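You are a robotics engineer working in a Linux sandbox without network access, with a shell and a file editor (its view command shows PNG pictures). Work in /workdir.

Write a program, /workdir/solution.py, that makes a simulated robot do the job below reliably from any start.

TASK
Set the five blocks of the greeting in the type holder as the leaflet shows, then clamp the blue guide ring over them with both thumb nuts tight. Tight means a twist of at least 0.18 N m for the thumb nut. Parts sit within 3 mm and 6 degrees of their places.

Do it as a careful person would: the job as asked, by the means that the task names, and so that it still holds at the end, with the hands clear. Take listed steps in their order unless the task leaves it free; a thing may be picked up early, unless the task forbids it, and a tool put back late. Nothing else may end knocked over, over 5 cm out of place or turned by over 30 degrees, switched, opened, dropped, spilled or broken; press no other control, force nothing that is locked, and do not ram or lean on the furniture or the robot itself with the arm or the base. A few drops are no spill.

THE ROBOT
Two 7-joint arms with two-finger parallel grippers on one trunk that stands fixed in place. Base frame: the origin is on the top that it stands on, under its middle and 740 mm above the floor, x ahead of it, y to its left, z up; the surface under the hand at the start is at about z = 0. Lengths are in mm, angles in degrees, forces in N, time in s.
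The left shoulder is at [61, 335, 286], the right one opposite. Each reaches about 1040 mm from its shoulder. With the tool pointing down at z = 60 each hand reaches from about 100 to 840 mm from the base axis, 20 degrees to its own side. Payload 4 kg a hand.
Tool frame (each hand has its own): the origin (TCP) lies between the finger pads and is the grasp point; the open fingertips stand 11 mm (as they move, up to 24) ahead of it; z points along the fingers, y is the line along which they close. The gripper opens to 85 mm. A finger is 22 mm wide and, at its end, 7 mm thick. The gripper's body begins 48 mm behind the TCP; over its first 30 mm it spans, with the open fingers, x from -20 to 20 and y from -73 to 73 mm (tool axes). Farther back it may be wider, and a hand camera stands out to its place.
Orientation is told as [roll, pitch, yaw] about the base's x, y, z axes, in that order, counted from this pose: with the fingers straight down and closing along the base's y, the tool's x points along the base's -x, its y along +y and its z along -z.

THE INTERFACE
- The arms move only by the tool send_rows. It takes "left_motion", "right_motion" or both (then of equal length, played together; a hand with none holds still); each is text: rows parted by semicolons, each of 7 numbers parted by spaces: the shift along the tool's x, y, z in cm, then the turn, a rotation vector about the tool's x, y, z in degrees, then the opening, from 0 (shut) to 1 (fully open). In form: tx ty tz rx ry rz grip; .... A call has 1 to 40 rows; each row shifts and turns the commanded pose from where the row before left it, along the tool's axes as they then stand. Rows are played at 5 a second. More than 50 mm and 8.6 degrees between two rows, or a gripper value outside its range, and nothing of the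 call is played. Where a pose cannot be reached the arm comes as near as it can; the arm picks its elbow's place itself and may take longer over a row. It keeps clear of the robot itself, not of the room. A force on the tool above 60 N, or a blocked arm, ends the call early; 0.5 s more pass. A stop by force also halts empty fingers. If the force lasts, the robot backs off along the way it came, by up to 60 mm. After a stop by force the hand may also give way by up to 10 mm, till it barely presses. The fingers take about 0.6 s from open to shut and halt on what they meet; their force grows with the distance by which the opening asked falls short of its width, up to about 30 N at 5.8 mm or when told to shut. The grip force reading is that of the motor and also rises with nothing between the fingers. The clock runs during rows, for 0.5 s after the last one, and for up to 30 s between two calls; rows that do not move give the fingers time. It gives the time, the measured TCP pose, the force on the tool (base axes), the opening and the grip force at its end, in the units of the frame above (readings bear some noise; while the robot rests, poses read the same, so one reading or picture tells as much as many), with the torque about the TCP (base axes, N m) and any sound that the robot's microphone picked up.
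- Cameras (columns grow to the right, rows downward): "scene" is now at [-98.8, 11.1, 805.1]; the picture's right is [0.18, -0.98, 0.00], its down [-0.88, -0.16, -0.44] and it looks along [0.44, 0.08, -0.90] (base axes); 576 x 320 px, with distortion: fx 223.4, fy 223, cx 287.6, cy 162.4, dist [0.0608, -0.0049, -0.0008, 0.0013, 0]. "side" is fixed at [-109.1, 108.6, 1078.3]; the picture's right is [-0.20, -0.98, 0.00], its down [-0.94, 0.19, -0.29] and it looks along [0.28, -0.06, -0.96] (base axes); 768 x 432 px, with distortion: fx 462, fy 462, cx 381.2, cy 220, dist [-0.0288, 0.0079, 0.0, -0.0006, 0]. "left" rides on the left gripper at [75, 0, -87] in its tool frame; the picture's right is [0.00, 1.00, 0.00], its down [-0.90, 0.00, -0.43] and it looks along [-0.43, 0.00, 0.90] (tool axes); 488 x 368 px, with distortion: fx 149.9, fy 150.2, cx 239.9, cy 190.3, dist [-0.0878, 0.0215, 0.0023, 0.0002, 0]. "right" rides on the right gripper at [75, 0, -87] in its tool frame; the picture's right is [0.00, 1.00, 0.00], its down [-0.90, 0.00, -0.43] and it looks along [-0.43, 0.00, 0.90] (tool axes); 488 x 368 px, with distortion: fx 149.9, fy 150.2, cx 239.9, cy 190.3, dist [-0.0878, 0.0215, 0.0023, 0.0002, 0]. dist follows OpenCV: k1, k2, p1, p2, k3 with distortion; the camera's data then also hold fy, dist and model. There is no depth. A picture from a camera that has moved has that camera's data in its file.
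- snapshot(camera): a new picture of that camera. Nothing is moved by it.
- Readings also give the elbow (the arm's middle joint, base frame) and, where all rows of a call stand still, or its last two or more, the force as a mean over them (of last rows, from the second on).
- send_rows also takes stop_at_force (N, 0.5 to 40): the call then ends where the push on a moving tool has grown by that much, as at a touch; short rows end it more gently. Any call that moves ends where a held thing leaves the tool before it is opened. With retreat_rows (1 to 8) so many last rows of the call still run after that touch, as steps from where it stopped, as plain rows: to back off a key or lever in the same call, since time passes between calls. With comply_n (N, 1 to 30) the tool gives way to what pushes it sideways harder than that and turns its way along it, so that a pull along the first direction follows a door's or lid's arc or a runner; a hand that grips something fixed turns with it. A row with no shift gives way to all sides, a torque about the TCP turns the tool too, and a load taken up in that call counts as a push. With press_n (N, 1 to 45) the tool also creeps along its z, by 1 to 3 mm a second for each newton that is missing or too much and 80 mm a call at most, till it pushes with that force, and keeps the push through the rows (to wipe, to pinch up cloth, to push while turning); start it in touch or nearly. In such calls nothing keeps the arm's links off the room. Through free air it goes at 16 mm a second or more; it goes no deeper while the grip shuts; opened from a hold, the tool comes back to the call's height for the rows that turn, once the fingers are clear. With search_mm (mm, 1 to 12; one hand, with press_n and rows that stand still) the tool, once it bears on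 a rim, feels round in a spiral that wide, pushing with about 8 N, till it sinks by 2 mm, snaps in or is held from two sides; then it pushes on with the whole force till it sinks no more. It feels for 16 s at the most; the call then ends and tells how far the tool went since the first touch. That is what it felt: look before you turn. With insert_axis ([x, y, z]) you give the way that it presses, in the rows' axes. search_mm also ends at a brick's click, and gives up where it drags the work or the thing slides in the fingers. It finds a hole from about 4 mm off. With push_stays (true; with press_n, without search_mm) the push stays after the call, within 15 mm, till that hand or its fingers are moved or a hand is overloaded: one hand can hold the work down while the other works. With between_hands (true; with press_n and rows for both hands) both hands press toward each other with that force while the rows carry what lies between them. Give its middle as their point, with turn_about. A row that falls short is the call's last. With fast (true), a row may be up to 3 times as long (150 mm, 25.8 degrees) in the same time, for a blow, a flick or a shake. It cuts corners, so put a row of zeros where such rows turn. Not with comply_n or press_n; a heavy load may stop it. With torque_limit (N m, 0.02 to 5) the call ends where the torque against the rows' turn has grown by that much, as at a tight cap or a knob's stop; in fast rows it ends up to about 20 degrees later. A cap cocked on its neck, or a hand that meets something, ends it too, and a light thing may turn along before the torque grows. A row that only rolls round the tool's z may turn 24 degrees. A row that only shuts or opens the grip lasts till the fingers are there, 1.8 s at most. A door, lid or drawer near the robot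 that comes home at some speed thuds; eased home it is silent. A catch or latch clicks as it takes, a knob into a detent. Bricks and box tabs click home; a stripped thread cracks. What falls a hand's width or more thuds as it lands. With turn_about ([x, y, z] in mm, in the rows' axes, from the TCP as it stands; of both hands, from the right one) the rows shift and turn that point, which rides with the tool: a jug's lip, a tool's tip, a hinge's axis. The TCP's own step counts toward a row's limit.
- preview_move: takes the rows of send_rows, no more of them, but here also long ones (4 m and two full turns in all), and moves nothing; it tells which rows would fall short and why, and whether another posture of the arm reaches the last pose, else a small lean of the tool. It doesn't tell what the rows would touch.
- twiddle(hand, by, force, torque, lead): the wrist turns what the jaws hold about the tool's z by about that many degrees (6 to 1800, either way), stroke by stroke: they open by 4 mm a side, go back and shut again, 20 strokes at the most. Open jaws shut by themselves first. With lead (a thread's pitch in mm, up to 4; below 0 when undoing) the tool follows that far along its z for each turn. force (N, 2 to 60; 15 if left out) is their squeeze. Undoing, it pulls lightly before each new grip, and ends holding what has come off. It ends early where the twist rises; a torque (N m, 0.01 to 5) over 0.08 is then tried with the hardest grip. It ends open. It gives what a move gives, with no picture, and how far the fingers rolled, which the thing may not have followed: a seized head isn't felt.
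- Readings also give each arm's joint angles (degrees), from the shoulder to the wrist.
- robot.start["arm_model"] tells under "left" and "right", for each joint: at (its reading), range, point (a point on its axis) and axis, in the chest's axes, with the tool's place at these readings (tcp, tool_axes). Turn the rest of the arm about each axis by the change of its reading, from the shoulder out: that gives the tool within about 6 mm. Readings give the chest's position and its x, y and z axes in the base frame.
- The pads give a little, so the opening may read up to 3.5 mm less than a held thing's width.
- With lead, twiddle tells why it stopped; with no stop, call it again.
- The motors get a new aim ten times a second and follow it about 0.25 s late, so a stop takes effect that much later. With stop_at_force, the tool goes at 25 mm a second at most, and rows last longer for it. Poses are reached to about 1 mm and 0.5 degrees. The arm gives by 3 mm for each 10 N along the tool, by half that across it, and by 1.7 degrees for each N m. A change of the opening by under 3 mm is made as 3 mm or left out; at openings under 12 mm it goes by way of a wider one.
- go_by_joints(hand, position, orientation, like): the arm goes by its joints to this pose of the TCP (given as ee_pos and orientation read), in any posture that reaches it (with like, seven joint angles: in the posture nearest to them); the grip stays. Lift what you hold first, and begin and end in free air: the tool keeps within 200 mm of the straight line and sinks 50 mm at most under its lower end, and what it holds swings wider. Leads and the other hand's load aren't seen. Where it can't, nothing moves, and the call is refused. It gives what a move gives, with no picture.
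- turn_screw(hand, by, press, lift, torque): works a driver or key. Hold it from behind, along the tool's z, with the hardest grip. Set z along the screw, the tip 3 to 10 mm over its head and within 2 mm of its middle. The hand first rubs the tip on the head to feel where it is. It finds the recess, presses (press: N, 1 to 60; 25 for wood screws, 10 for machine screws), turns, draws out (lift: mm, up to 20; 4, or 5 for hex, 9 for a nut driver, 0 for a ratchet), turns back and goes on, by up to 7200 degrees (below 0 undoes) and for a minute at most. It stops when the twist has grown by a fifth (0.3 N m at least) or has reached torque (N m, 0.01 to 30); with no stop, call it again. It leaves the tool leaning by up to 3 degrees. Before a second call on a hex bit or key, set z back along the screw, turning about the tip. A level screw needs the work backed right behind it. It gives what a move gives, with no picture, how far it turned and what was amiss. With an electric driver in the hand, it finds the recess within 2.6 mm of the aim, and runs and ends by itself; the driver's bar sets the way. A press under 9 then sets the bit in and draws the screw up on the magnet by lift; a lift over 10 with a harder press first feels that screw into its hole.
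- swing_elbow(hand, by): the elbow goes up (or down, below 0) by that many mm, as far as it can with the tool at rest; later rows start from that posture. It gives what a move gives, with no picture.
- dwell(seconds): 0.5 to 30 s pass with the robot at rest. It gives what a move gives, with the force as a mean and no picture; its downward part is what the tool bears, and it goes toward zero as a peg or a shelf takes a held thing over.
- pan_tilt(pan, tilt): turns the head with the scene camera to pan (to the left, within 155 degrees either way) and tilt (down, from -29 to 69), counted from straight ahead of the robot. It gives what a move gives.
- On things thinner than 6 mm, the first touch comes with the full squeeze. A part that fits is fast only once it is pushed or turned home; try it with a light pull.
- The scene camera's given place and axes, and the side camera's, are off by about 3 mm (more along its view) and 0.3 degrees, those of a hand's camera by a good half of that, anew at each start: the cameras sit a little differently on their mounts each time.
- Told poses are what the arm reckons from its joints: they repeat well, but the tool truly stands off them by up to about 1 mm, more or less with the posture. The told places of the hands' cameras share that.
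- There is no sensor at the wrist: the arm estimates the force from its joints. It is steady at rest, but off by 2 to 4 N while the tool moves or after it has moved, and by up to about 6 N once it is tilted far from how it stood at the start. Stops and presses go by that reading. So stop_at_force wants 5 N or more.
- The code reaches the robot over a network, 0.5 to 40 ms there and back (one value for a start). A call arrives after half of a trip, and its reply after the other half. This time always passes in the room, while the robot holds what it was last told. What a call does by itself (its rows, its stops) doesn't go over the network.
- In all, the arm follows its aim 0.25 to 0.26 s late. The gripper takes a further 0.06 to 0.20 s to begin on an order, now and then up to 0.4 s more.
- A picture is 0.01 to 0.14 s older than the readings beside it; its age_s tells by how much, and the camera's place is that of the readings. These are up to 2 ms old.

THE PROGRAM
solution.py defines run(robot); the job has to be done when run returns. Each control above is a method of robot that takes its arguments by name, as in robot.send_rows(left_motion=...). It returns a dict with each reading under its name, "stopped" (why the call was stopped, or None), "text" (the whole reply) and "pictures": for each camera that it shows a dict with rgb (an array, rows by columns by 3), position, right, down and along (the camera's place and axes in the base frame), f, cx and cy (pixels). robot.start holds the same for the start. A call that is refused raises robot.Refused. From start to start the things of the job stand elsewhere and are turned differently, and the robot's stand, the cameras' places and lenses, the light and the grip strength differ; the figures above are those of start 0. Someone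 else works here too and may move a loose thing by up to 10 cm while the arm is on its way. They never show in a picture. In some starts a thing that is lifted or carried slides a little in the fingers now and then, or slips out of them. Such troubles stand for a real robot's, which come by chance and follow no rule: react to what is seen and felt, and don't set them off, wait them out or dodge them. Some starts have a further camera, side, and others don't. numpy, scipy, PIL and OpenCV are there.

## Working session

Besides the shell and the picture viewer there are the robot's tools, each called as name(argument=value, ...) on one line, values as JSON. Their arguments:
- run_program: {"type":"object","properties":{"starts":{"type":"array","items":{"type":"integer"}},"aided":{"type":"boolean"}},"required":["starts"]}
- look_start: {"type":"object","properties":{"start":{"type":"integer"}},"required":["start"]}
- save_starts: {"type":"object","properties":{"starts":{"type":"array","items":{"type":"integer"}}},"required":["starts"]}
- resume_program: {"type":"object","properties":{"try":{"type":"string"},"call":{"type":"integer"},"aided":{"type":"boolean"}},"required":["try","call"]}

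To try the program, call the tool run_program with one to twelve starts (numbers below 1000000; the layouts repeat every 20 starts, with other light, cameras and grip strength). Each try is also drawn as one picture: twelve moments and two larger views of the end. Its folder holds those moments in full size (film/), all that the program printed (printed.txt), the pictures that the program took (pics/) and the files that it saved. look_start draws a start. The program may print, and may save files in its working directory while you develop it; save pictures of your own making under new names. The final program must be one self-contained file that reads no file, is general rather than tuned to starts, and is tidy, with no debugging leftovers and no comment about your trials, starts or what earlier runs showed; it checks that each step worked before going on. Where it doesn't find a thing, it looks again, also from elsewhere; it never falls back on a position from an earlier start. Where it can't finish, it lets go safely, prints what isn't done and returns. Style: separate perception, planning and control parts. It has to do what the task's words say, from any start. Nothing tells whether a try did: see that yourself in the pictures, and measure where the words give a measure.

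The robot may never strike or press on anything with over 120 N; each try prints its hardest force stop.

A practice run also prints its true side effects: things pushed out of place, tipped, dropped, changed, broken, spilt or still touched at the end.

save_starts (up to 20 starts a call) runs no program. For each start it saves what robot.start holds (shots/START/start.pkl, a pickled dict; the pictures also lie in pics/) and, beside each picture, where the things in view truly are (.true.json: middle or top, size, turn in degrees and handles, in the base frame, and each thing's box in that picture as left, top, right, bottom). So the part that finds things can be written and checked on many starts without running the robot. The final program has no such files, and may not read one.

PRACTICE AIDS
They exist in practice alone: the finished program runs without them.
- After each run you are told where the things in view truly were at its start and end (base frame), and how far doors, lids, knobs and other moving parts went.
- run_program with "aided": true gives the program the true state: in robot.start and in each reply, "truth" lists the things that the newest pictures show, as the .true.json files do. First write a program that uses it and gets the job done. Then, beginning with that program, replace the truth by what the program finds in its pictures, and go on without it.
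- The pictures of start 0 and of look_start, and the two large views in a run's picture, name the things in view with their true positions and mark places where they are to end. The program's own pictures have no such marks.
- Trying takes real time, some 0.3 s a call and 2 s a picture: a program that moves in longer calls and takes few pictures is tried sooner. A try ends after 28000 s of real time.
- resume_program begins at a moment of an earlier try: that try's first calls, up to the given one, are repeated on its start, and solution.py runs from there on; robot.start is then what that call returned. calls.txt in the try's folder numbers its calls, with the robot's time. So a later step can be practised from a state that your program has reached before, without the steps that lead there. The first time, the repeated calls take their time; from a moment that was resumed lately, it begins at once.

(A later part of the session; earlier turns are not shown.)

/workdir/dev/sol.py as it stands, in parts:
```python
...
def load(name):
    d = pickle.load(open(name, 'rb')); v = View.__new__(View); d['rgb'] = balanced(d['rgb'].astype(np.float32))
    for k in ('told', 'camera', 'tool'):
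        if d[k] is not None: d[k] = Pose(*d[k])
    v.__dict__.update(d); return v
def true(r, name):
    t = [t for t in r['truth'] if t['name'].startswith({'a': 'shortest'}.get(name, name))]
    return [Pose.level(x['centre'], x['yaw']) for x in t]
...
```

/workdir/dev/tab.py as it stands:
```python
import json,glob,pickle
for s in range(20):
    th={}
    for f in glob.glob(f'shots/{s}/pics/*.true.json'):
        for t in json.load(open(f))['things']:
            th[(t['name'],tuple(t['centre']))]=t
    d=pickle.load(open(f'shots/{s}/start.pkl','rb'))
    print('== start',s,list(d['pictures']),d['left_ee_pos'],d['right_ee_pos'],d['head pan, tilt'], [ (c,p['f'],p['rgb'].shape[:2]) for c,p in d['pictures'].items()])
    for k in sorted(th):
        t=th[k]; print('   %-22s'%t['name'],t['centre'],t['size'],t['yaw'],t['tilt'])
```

View /workdir/start0/pics/000_side.png

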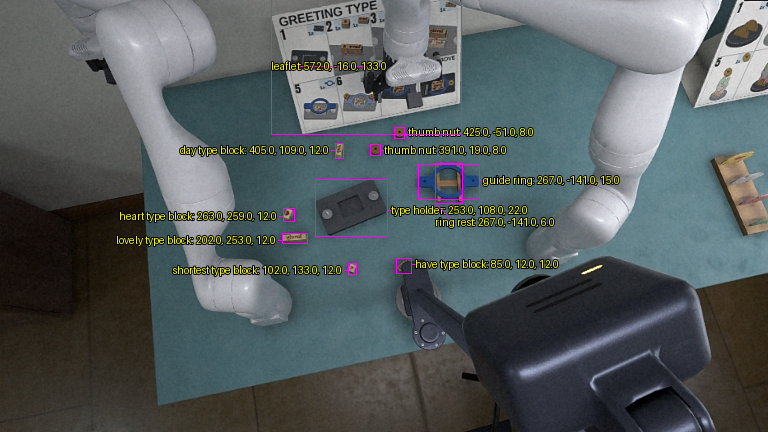

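```bash
cd /workdir; python3 dev/tab.py | head -40; python3 - <<'E'
import json
d=json.load(open('shots/0/pics/000_side.true.json')) if False else None
import glob
f=sorted(glob.glob('shots/0/pics/*.true.json')); print(f)
print(json.dumps(json.load(open(f[-1])))[:3000])
E
```

```text
== start 0 ['scene', 'right', 'left', 'side'] [525.9, 464.9, 289.4] [374.5, -34.2, 283.2] [10.2, 63.8] [('scene', 223.4, (320, 576)), ('right', 149.9, (368, 488)), ('left', 149.9, (368, 488)), ('side', 462.0, (432, 768))]
   day type block         [405.0, 109.0, 12.0] [31.0, 14.0, 23.0] 158.0 0
   guide ring             [267.0, -141.0, 15.0] [148.0, 90.0, 6.0] -101.0 0
   have type block        [85.0, 12.0, 12.0] [36.0, 14.0, 23.0] 116.0 0
   heart type block       [263.0, 259.0, 12.0] [23.0, 14.0, 23.0] -33.0 0
   leaflet                [572.0, -16.0, 133.0] [420.0, 193.0, 265.0] -89.0 0
   lovely type block      [202.0, 253.0, 12.0] [54.0, 14.0, 23.0] -97.0 0
   ring rest              [267.0, -141.0, 6.0] [60.0, 100.0, 12.0] -101.0 0
   shortest type block    [102.0, 133.0, 12.0] [18.0, 14.0, 23.0] 146.0 0
   thumb nut              [391.0, 19.0, 8.0] [26.0, 26.0, 15.0] -101.0 0
   thumb nut              [425.0, -51.0, 8.0] [26.0, 26.0, 15.0] -15.0 0
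   type holder            [253.0, 108.0, 22.0] [156.0, 92.0, 44.0] -79.0 0
== start 1 ['scene', 'right', 'left', 'side'] [355.8, 517.1, 339.5] [375.1, 29.7, 314.7] [5.5, 65.0] [('scene', 242.0, (320, 576)), ('right', 149.9, (368, 488)), ('left', 149.9, (368, 488)), ('side', 496.7, (432, 768))]
   day type block         [287.0, 441.0, 12.0] [31.0, 14.0, 23.0] 174.0 0
   guide ring             [163.0, -46.0, 15.0] [148.0, 90.0, 6.0] -160.0 0
   have type block        [281.0, 279.0, 12.0] [36.0, 14.0, 23.0] -104.0 0
   heart type block       [379.0, 294.0, 12.0] [23.0, 14.0, 23.0] 141.0 0
   leaflet                [513.0, -72.0, 133.0] [420.0, 193.0, 265.0] -132.0 0
   lovely type block      [259.0, 137.0, 12.0] [54.0, 14.0, 23.0] -179.0 0
   ring rest              [163.0, -46.0, 6.0] [60.0, 100.0, 12.0] -160.0 0
   shortest type block    [358.0, 447.0, 12.0] [18.0, 14.0, 23.0] 132.0 0
   thumb nut              [297.0, 69.0, 8.0] [26.0, 26.0, 15.0] 45.0 0
   thumb nut              [377.0, 3.0, 8.0] [26.0, 26.0, 15.0] 41.0 0
   type holder            [411.0, 166.0, 22.0] [156.0, 92.0, 44.0] -35.0 0
== start 2 ['scene', 'right', 'left', 'side'] [539.7, 65.5, 326.4] [503.0, -291.1, 292.6] [-10.9, 68.8] [('scene', 258.5, (320, 576)), ('right', 149.9, (368, 488)), ('left', 149.9, (368, 488)), ('side', 427.0, (432, 768))]
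   day type block         [424.0, -42.0, 12.0] [31.0, 14.0, 23.0] 163.0 0
   guide ring             [391.0, -212.0, 15.0] [148.0, 90.0, 6.0] -86.0 0
   have type block        [410.0, 178.0, 12.0] [36.0, 14.0, 23.0] -177.0 0
   heart type block       [284.0, 117.0, 12.0] [23.0, 14.0, 23.0] 96.0 0
   leaflet                [566.0, -13.0, 133.0] [420.0, 193.0, 265.0] -93.0 0
   lovely type block      [246.0, 119.0, 12.0] [54.0, 14.0, 23.0] 73.0 0
   ring rest              [391.0, -212.0, 6.0] [60.0, 100.0, 12.0] -86.0 0
   shortest type block    [296.0, 67.0, 12.0] [18.0, 14.0, 23.0] -148.0 0
   thumb nut              [53.0, -108.0, 8.0] [26.0, 26.0, 15.0] 130.0 0
   thumb nut              [350.0, 81.0, 8.0] [26.0, 26.0, 15.0] -159.0 0
   type holder            [217.0, -74.0, 22.0] [156.0, 92.0, 44.0] 80.0 0
== start 3 ['scene', 'right', 'left', 'side'] [497.0, 553.1, 285.4] [373.3, 45.5, 349.6] [7.2, 61.4] [('scene', 191.3, (320, 576)), ('right', 149.9, (368, 488)), ('left', 149.9, (368, 488)), ('side', 566.0, (432, 768))]
   day type block         [341.0, 343.0, 12.0] [31.0, 14.0, 23.0] 177.0 0
   guide ring             [144.0, -75.0, 15.0] [148.0, 90.0, 6.0] -147.0 0
   have type block        [541.0, 252.0, 12.0] [36.0, 14.0, 23.0] -59.0 0
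['shots/0/pics/000_left.true.json', 'shots/0/pics/000_right.true.json', 'shots/0/pics/000_scene.true.json', 'shots/0/pics/000_side.true.json']
{"time_s": 0.0, "things": [{"name": "type holder", "centre": [253.0, 108.0, 22.0], "size": [156.0, 92.0, 44.0], "yaw": -79.0, "tilt": 0, "foot_top_z": [0.0, 44.0], "box": [315, 179, 387, 236]}, {"name": "have type block", "centre": [85.0, 12.0, 12.0], "size": [36.0, 14.0, 23.0], "yaw": 116.0, "tilt": 0, "foot_top_z": [0.0, 23.0], "box": [396, 258, 411, 273]}, {"name": "shortest type block", "centre": [102.0, 133.0, 12.0], "size": [18.0, 14.0, 23.0], "yaw": 146.0, "tilt": 0, "foot_top_z": [0.0, 23.0], "box": [348, 263, 356, 274]}, {"name": "day type block", "centre": [405.0, 109.0, 12.0], "size": [31.0, 14.0, 23.0], "yaw": 158.0, "tilt": 0, "foot_top_z": [0.0, 23.0], "box": [335, 143, 343, 158]}, {"name": "heart type block", "centre": [263.0, 259.0, 12.0], "size": [23.0, 14.0, 23.0], "yaw": -33.0, "tilt": 0, "foot_top_z": [0.0, 23.0], "box": [283, 208, 294, 221]}, {"name": "lovely type block", "centre": [202.0, 253.0, 12.0], "size": [54.0, 14.0, 23.0], "yaw": -97.0, "tilt": 0, "foot_top_z": [0.0, 23.0], "box": [282, 233, 307, 243]}, {"name": "guide ring", "centre": [267.0, -141.0, 15.0], "size": [148.0, 90.0, 6.0], "yaw": -101.0, "tilt": 0, "foot_top_z": [12.0, 18.0], "box": [418, 164, 479, 199]}, {"name": "thumb nut", "centre": [391.0, 19.0, 8.0], "size": [26.0, 26.0, 15.0], "yaw": -101.0, "tilt": 0, "foot_top_z": [0.0, 15.0], "box": [370, 144, 380, 155]}, {"name": "thumb nut", "centre": [425.0, -51.0, 8.0], "size": [26.0, 26.0, 15.0], "yaw": -15.0, "tilt": 0, "foot_top_z": [0.0, 15.0], "box": [394, 127, 404, 138]}, {"name": "leaflet", "centre": [572.0, -16.0, 133.0], "size": [420.0, 193.0, 265.0], "yaw": -89.0, "tilt": 0, "foot_top_z":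 [0.0, 265.0], "box": [271, -3, 461, 134]}, {"name": "ring rest", "centre": [267.0, -141.0, 6.0], "size": [60.0, 100.0, 12.0], "yaw": -101.0, "tilt": 0, "foot_top_z": [0.0, 12.0], "box": [435, 163, 462, 203]}]}Traceback (most recent call last):
  File "/workdir/dev/tab.py", line 10, in <module>
    t=th[k]; print('   %-22s'%t['name'],t['centre'],t['size'],t['yaw'],t['tilt'])
             ~~~~~^^^^^^^^^^^^^^^^^^^^^^^^^^^^^^^^^^^^^^^^^^^^^^^^^^^^^^^^^^^^^^^
BrokenPipeError: [Errno 32] Broken pipe
```

```bash
cd /workdir; cut -c1-330 runs/008_start0/printed.txt | head -90
```

```text
L        [330.7 130.4 300.7] err [ 0.7  0.4  0.7 -0.   0.   0.2] F [-1.7  0.8 -0.6] w 85.3 0.1 q [ 46.5 -27.1]  8.3
R        [ 300.1 -149.8  299.7] err [ 0.1  0.2 -0.3  0.1 -0.   0. ] F [ 0.6  0.8 -0.7] w 85.3 0.1 q [ -4.7 143.4]  10.6
R        [ 300.4 -149.9  299.9] err [ 0.4  0.1 -0.1 -0.1 -0.1  0. ] F [-0.2 -0.9 -0.4] w 85.3 0.1 q [-5.4 53.1]  14.9
R        [ 300.4 -149.9  299.8] err [ 0.4  0.1 -0.2 -0.1 -0.1  0. ] F [-0.1 -0.8 -0.5] w 30.4 0.0 q [-5.4 53.1]  17.5
R        [ 300.4 -149.9  299.8] err [ 0.4  0.1 -0.2 -0.1 -0.1  0. ] F [-0.2 -0.8 -0.4] w 0.0 24.0 q [-5.4 53.1]  20.0
R        [259.5 -29.8 149.6] err [-0.5  0.2 -0.4 -0.2 -0.2 -0.2] F [0.2 0.  0.4] w 0.0 23.9 q [-21.8 134.8]  26.9
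R        [ 199.7 -149.7  150. ] err [-0.3  0.3  0.  -0.  -0.1  0. ] F [ 0.4 -0.8  0. ] w 0.0 23.9 q [-9.6 66.2]  30.6
{'stopped': None, 'text': 'every row is in reach', 'every row is in reach': '', 'truth': [{'name': 'type holder', 'centre': [253.0, 108.0, 22.0], 'size': [156.0, 92.0, 44.0], 'yaw': -79.0, 'tilt': 0, 'foot_top_z': [0.0, 44.0]}, {'name': 'have type block', 'centre': [85.0, 12.0, 12.0], 'size': [36.0, 14.0, 23.0], 'yaw': 116.0, 't
0 140 3 every row is in reach
0 120 3 every row is in reach
0 100 4 right hand would fall short: row 4 (row 4: the arm would meet the robot's body; short by 28.0 mm and 0.0 degrees; no clear posture reaches the last pose from here; it does with the tool turned by [-15.0, 0.0, 0.0] degrees about the base axes)
0 85 4 right hand would fall short: row 4 (row 4: the arm would meet the robot's body; short by 88.0 mm and 0.0 degrees; no clear posture reaches the last pose from here; it does with the tool turned by [-11.0, 11.0, 0.0] degrees about the base axes)
0 70 4 right hand would fall short: row 3, 4 (row 3: the arm would meet the robot's body; short by 14.0 mm and 4.0 degrees; no clear posture reaches the last pose from here; it does with the tool turned by [-30.0, 0.0, 0.0] degrees about the base axes)
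-45 140 3 every row is in reach
-45 120 3 every row is in reach
-45 100 4 every row is in reach
-45 85 4 every row is in reach
-45 70 4 right hand would fall short: row 4 (row 4: the arm would meet the robot's body; short by 14.0 mm and 0.0 degrees; no clear posture reaches the last pose from here; it does with the tool turned by [-11.0, 11.0, 0.0] degrees about the base axes)
-90 140 3 every row is in reach
-90 120 3 every row is in reach
-90 100 4 every row is in reach
-90 85 4 right hand would fall short: row 4 (row 4: the arm would meet the robot's body; short by 11.0 mm and 0.0 degrees; no clear posture reaches the last pose from here; it does with the tool turned by [0.0, 15.0, 0.0] degrees about the base axes)
-90 70 4 right hand would fall short: row 4 (row 4: the arm would meet the robot's body; short by 49.0 mm and 0.0 degrees; no clear posture reaches the last pose from here; it does with the tool turned by [0.0, 15.0, 0.0] degrees about the base axes)
-135 140 5 every row is in reach
-135 120 5 every row is in reach
-135 100 5 every row is in reach
-135 85 5 every row is in reach
-135 70 5 every row is in reach
45 140 5 every row is in reach
45 120 5 every row is in reach
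45 100 5 every row is in reach
45 85 5 every row is in reach
45 70 5 right hand would fall short: row 5 (row 5: the arm would meet the robot's body; short by 10.0 mm and 0.0 degrees; no clear posture reaches the last pose from here; it does with the tool turned by [-11.0, 11.0, 0.0] degrees about the base axes)
```

```bash
cd /workdir; head -50 runs/008_start0/calls.txt | cut -c1-200; cat dev/exp4.py | head -60; cut -c1-250 runs/007_start0/printed.txt | head -70
```

```text
1 1.3 s send_rows
2 2.5 s send_rows
3 5.6 s send_rows
4 8.3 s send_rows
5 9.3 s send_rows
6 10.6 s send_rows
7 10.6 s snapshot
8 13.6 s send_rows
9 14.9 s send_rows
10 14.9 s snapshot
11 15.6 s send_rows
12 17.5 s send_rows
13 17.6 s snapshot
14 18.3 s send_rows
15 20.0 s send_rows
16 20.0 s snapshot
17 22.4 s send_rows
18 26.9 s send_rows
19 26.9 s snapshot
20 30.6 s send_rows
21 30.6 s snapshot
22 30.7 s preview_move
23 30.7 s preview_move
24 30.7 s preview_move
25 30.7 s preview_move
26 30.7 s preview_move
27 30.7 s preview_move
28 30.7 s preview_move
29 30.7 s preview_move
30 30.7 s preview_move
31 30.7 s preview_move
32 30.8 s preview_move
33 30.8 s preview_move
34 30.8 s preview_move
35 30.8 s preview_move
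36 30.8 s preview_move
37 30.8 s preview_move
38 30.8 s preview_move
39 30.8 s preview_move
40 30.8 s preview_move
41 30.8 s preview_move
42 30.8 s preview_move
43 30.9 s preview_move
44 30.9 s preview_move
45 30.9 s preview_move
46 30.9 s preview_move
47 30.9 s preview_move
def run(robot):
    a, b = Arm(robot, 'left'), Arm(robot, 'right')
    b.shift(UP*100); b.swing(Pose.tool([330, -380, 420], -100))
    rng = np.random.default_rng(0)
    for P, yaw in (([253,108,70], -229), ([600,400,70], -150)):
        G = Pose.tool(P, yaw); a.swing(G.shifted(UP*40)); a.line(G, rest=2); show(a)
        for name, up, rows, lat in (('4mm 1row', 4, 1, .6), ('2mm 1row', 2, 1, .6), ('4mm 4rows', 4, 4, .6), ('8mm 2rows', 8, 2, .6), ('same', 4, 1, 0), ('joints', 0, 0, .6)):
            E = []; D = []
            for i in range(12):
                d = np.r_[rng.uniform(-1, 1, 2)*lat, 0, 0, 0, rng.uniform(-1, 1)*lat]
                g = G.nudged(d)
                if name == 'joints':
                    try:
                        a.read(robot.go_by_joints(hand='left', position=g.p.tolist(), orientation=[0, 0, float(wrap(yaw+d[5]))], like=a.joints.tolist())); a.aim = g
                    except robot.Refused as e: print(e); break
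                else:
                    a.follow([g.shifted(UP*up)]*2 + [g.shifted(UP*up*(1-(k+1)/rows)) for k in range(rows)], rest=1)
                E.append(g.step_to(a.pose)); D.append(d)
            if E: print('%-10s' % name, 'mean', np.mean(E, 0), 'sd', np.std(E, 0), a.reply['t'])
            if name == '4mm 1row': print(np.c_[np.array(D)[:, [0,1,5]], np.array(E)[:, [0,1,2,5]]])
mount [ 0.97  2.03 -2.29  0.03 -0.22  0.  ] [252.76 108.38  -0.04] yaw -78.51 tilt 0.06 0.9170653907496013 575
ring [ 267.04 -140.65   17.35] yaw -100.89 tilt 0.04 0.9642857142857143
   settle [-0.3 -0.3 -0.8  0.1  0.1 -0.3]
shut     [ 228.9 -132.9   35.8] err [ 0.3  0.4  0.9 -0.  -0.1  0.3] F [0.2 0.2 0.8] w 11.2 29.8 q [ 8.5 52. ]  21.8
up       [ 229.2 -133.    85.5] err [0.6 0.3 0.6 0.  0.  0.3] F [-0.2 -0.1 -1.5] w 11.2 30.2 q [19.9 47.6]  23.5
in hand [ 0.95  1.09 -0.28 -0.87 -0.03  0.47] 0.9354838709677419
   settle [ 0.1 -0.2 -0.1 -0.3 -0.1 -0.3]
down     [214.3 100.5  48.1] err [ 0.2  0.8  0.  -0.2 -0.   0.2] F [ 0.9 -0.7  0.4] w 11.2 29.7 q [11.2 43.1] stopped in row 13 (right hand): the force on the tool changed by as much as was asked; the 30.2
   dz -0.6996332889382231
nut [388.98  19.85  15.  ] yaw 0.00 tilt 0.00 0.7083333333333334
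   settle [ 0.2 -0.4  0.1  0.2  0.   0. ]
shut     [388.8  20.2  27.7] err [-0.2  0.4 -0.2 -0.2  0.   0. ] F [ 0.2 -1.   0. ] w 25.2 30.0 q [ -8.8 124.4]  42.1
in hand [ 0.11  0.65 -0.01  0.    0.02  0.  ] 0.6981132075471698
   settle [ 0.5 -0.1  0.2  0.   0.  -0.3]
   settle [ 0.5 -0.2  0.1  0.   0.   0.2]
   settle [-1.1  0.5  0.1  0.   0.   0.2]
   settle [-0.1  0.4  0.3  0.  -0.1 -0.3]
down     [264.7  50.6  64.7] err [ 0.3  0.4  0.  -0.1  0.   0.4] F [ 3.4  1.3 -2.4] w 25.2 29.5 q [21.6 19.8] stopped in row 10 (right hand): the force on the tool changed by as much as was asked; the 55.8
   dz -6.908141057031003
['t: 104.6', 'left_ee_pos: [525.9, 464.9, 289.3]'] strokes: 5 [] [0.01, -0.04, -0.12]
tw       [263.4  48.6  62.7] err [0. 0. 0. 0. 0. 0.] F [ 0.  -0.6 -1.1] w 38.4 0.0 q [  44.1 -142.2]  104.6
   dz -8.908141057031003
t: 104.6
left_ee_pos: [525.9, 464.9, 289.3]
left_orientation: [0.0, 0.0, 0.0]
left_wrist_force: [0.5, 0.3, 0.6]
left_mean force: [0.53, 0.24, 0.54]
left_torque: [-0.03, 0.05, -0.04]
left_grip_width: 85.3
left_gripper_force: 0.0
left_joint angles: [14.3, 30.6, 51.8, 78.7, -23.8, 82.0, -143.1]
left_elbow: [274.0, 284.1, 645.0]
right_ee_pos: [263.4, 48.6, 62.7]
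right_orientation: [0.1, 0.1, 61.5]
right_wrist_force: [0.0, -0.6, -1.1]
right_mean force: [0.05, -0.56, -1.28]
right_torque: [0.01, -0.04, -0.12]
right_grip_width: 38.4
right_gripper_force: 0.0
right_joint angles: [90.6, 42.0, 44.1, 109.5, -40.8, 45.6, -142.2]
right_elbow: [64.0, -44.8, 596.0]
chest position: [0.0, -0.1, 285.9]
chest axes: [[1.0, 0.0, 0.0], [0.0, 1.0, 0.0], [0.0, 0.0, 1.0]]
head pan, tilt: [10.2, 63.8]
fingers rolled: 720.0
strokes: 5 dict_keys(['stopped', 'text', 't', 'left_ee_pos', 'left_orientation', 'left_wrist_force', 'left_mean force', 'left_torque', 'left_grip_width', 'left_gripper_force', 'left_joint angles', 'left_elbow', 'right_ee_pos', 'right_orientation', 'r
['t: 163.0', 'left_ee_pos: [525.9, 464.9, 289.4]'] strokes: 5 [] [-0.08, -0.15, -0.09]
tw       [264.1  49.4  60.6] err [0. 0. 0. 0. 0. 0.] F [ 0.   0.4 -0.4] w 38.4 0.1 q [  38.  -146.3]  163.0
   dz -11.008141057031004
['t: 240.0', 'left_ee_pos: [525.9, 464.9, 289.4]'] stopped: the twist at the wrist rose to the torque asked for [] [0.14, 0.08, 0.05]
tw       [264.2  49.1  59. ] err [0. 0. 0. 0. 0. 0.] F [ 0.9 -0.8 -0.6] w 38.4 0.0 q [ -6.5 -26.2] the twist at the wrist rose to the torque asked for 240.0
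   dz -12.608141057031006
holder [-1.   -0.62 -0.14  0.    0.   -0.87] 0.3717948717948718
nut [423.77 -49.77  15.  ] yaw 0.00 tilt 0.00 0.6944444444444444
   settle [-0.1 -0.9 -0.1  0.2  0.  -0.2]
   settle [-0.6  0.1  0.2 -0.3 -0.1 -0.2]
   settle [ 0.5 -0.1 -0.1  0.2 -0.   0.3]
   settle [-0.1 -0.3  0.   0.2  0.  -0.2]
shut     [423.9 -49.6  27.7] err [ 0.4  0.8 -0.3  0.2  0.2  0.3] F [ 0.7  0.8 -0.4] w 25.2 29.8 q [-40.4 104.2]  255.3
in hand [-1.03  0.68 -0.02 -0.    0.03  0.  ] 0.5636363636363636
   settle [ 0.8 -0.2  0.6  0.2 -0.1  0. ]
   settle [-0.3 -0.3 -0.1  0.1 -0.   0. ]
   settle [-0.4  0.1  0.6  0.2 -0.1  0. ]
   settle [ 0.3  0.6  0.  -0.4 -0.1  0. ]
down     [239.6 165.3  71.7] err [-0.4 -0.2  0.  -0.1  0.3 -0. ] F [ 0.6 -0.7  1.2] w 25.2 29.5 q [-14.1 -10.1] stopped in row 6 (right hand): the force on the tool changed by as much as was asked; the  268.3
   dz 0.08181114943413093
['t: 290.3', 'left_ee_pos: [525.9, 464.9, 289.4]'] stopped: the grip shut on nothing [] [-0.21, 0.05, -0.16]
tw       [240.  165.7  75.7] err [0. 0. 0. 0. 0. 0.] F [0.3 1.  0.5] w 0.0 24.1 q [-11.4 -18.6] the grip shut on nothing 290.3
   dz 4.081811149434131
t: 290.3
```

```bash
cd /workdir; grep -h "stopped in row" -r runs/*/printed.txt | cut -c1-700 | sort | uniq | head -5; grep -rh "on the row" runs/*/printed.txt | cut -c1-900 | head -3; tail -5 runs/007_start0/calls.txt
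```

```text
down     [214.3 100.5  48.1] err [ 0.2  0.8  0.  -0.2 -0.   0.2] F [ 0.9 -0.7  0.4] w 11.2 29.7 q [11.2 43.1] stopped in row 13 (right hand): the force on the tool changed by as much as was asked; the 30.2
down     [239.6 165.3  71.7] err [-0.4 -0.2  0.  -0.1  0.3 -0. ] F [ 0.6 -0.7  1.2] w 25.2 29.5 q [-14.1 -10.1] stopped in row 6 (right hand): the force on the tool changed by as much as was asked; the  268.3
down     [264.7  50.6  64.7] err [ 0.3  0.4  0.  -0.1  0.   0.4] F [ 3.4  1.3 -2.4] w 25.2 29.5 q [21.6 19.8] stopped in row 10 (right hand): the force on the tool changed by as much as was asked; the 55.8
floor    [253.3 108.2  41.1] err [-0.2  0.5  0.   0.   0.1  0.3] F [0.9 0.4 1.3] w 14.0 29.9 q [-17.7  -0.6] stopped in row 14 (left hand): the force on the tool changed by as much as was asked; the  90.2
move [ 237.6 -135.3   55. ] err [ 36.2 -19.8   3.1] [ 18.1  25.3 -60.5] F [0.0, 0.8, -0.4] w 85.3 0.1 q7 175.7 stopped in row 6 (right hand): the arm was blocked (upper arm on something outside); the commanded pose is now the measured one 137.4
table [331.5 123.3  10. ] err [-159.8  -56.6   14. ] [  12.   -28.4 -156.6] F [1.2, 0.6, 2.1] w 0.0 22.6 q7 -89.1 stopped in row 3 (right hand): the force on the tool changed by as much as was asked; the commanded pose now lies on the row's line, as far along as the tool got 70.2
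stopped in row 3 (right hand): the force on the tool changed by as much as was asked; the commanded pose now lies on the row's line, as far along as the tool got
plate [287.4 114.7  10. ] err [ 0.7  0.3 28.9] [0. 0. 0.] F [-1.2, 0.0, -0.1] w 0.0 22.6 q7 -71.7 stopped in row 6 (right hand): the force on the tool changed by as much as was asked; the commanded pose now lies on the row's line, as far along as the tool got 80.5
112 334.5 s snapshot
113 336.2 s send_rows
114 336.2 s snapshot
115 338.4 s send_rows
116 338.4 s snapshot
```

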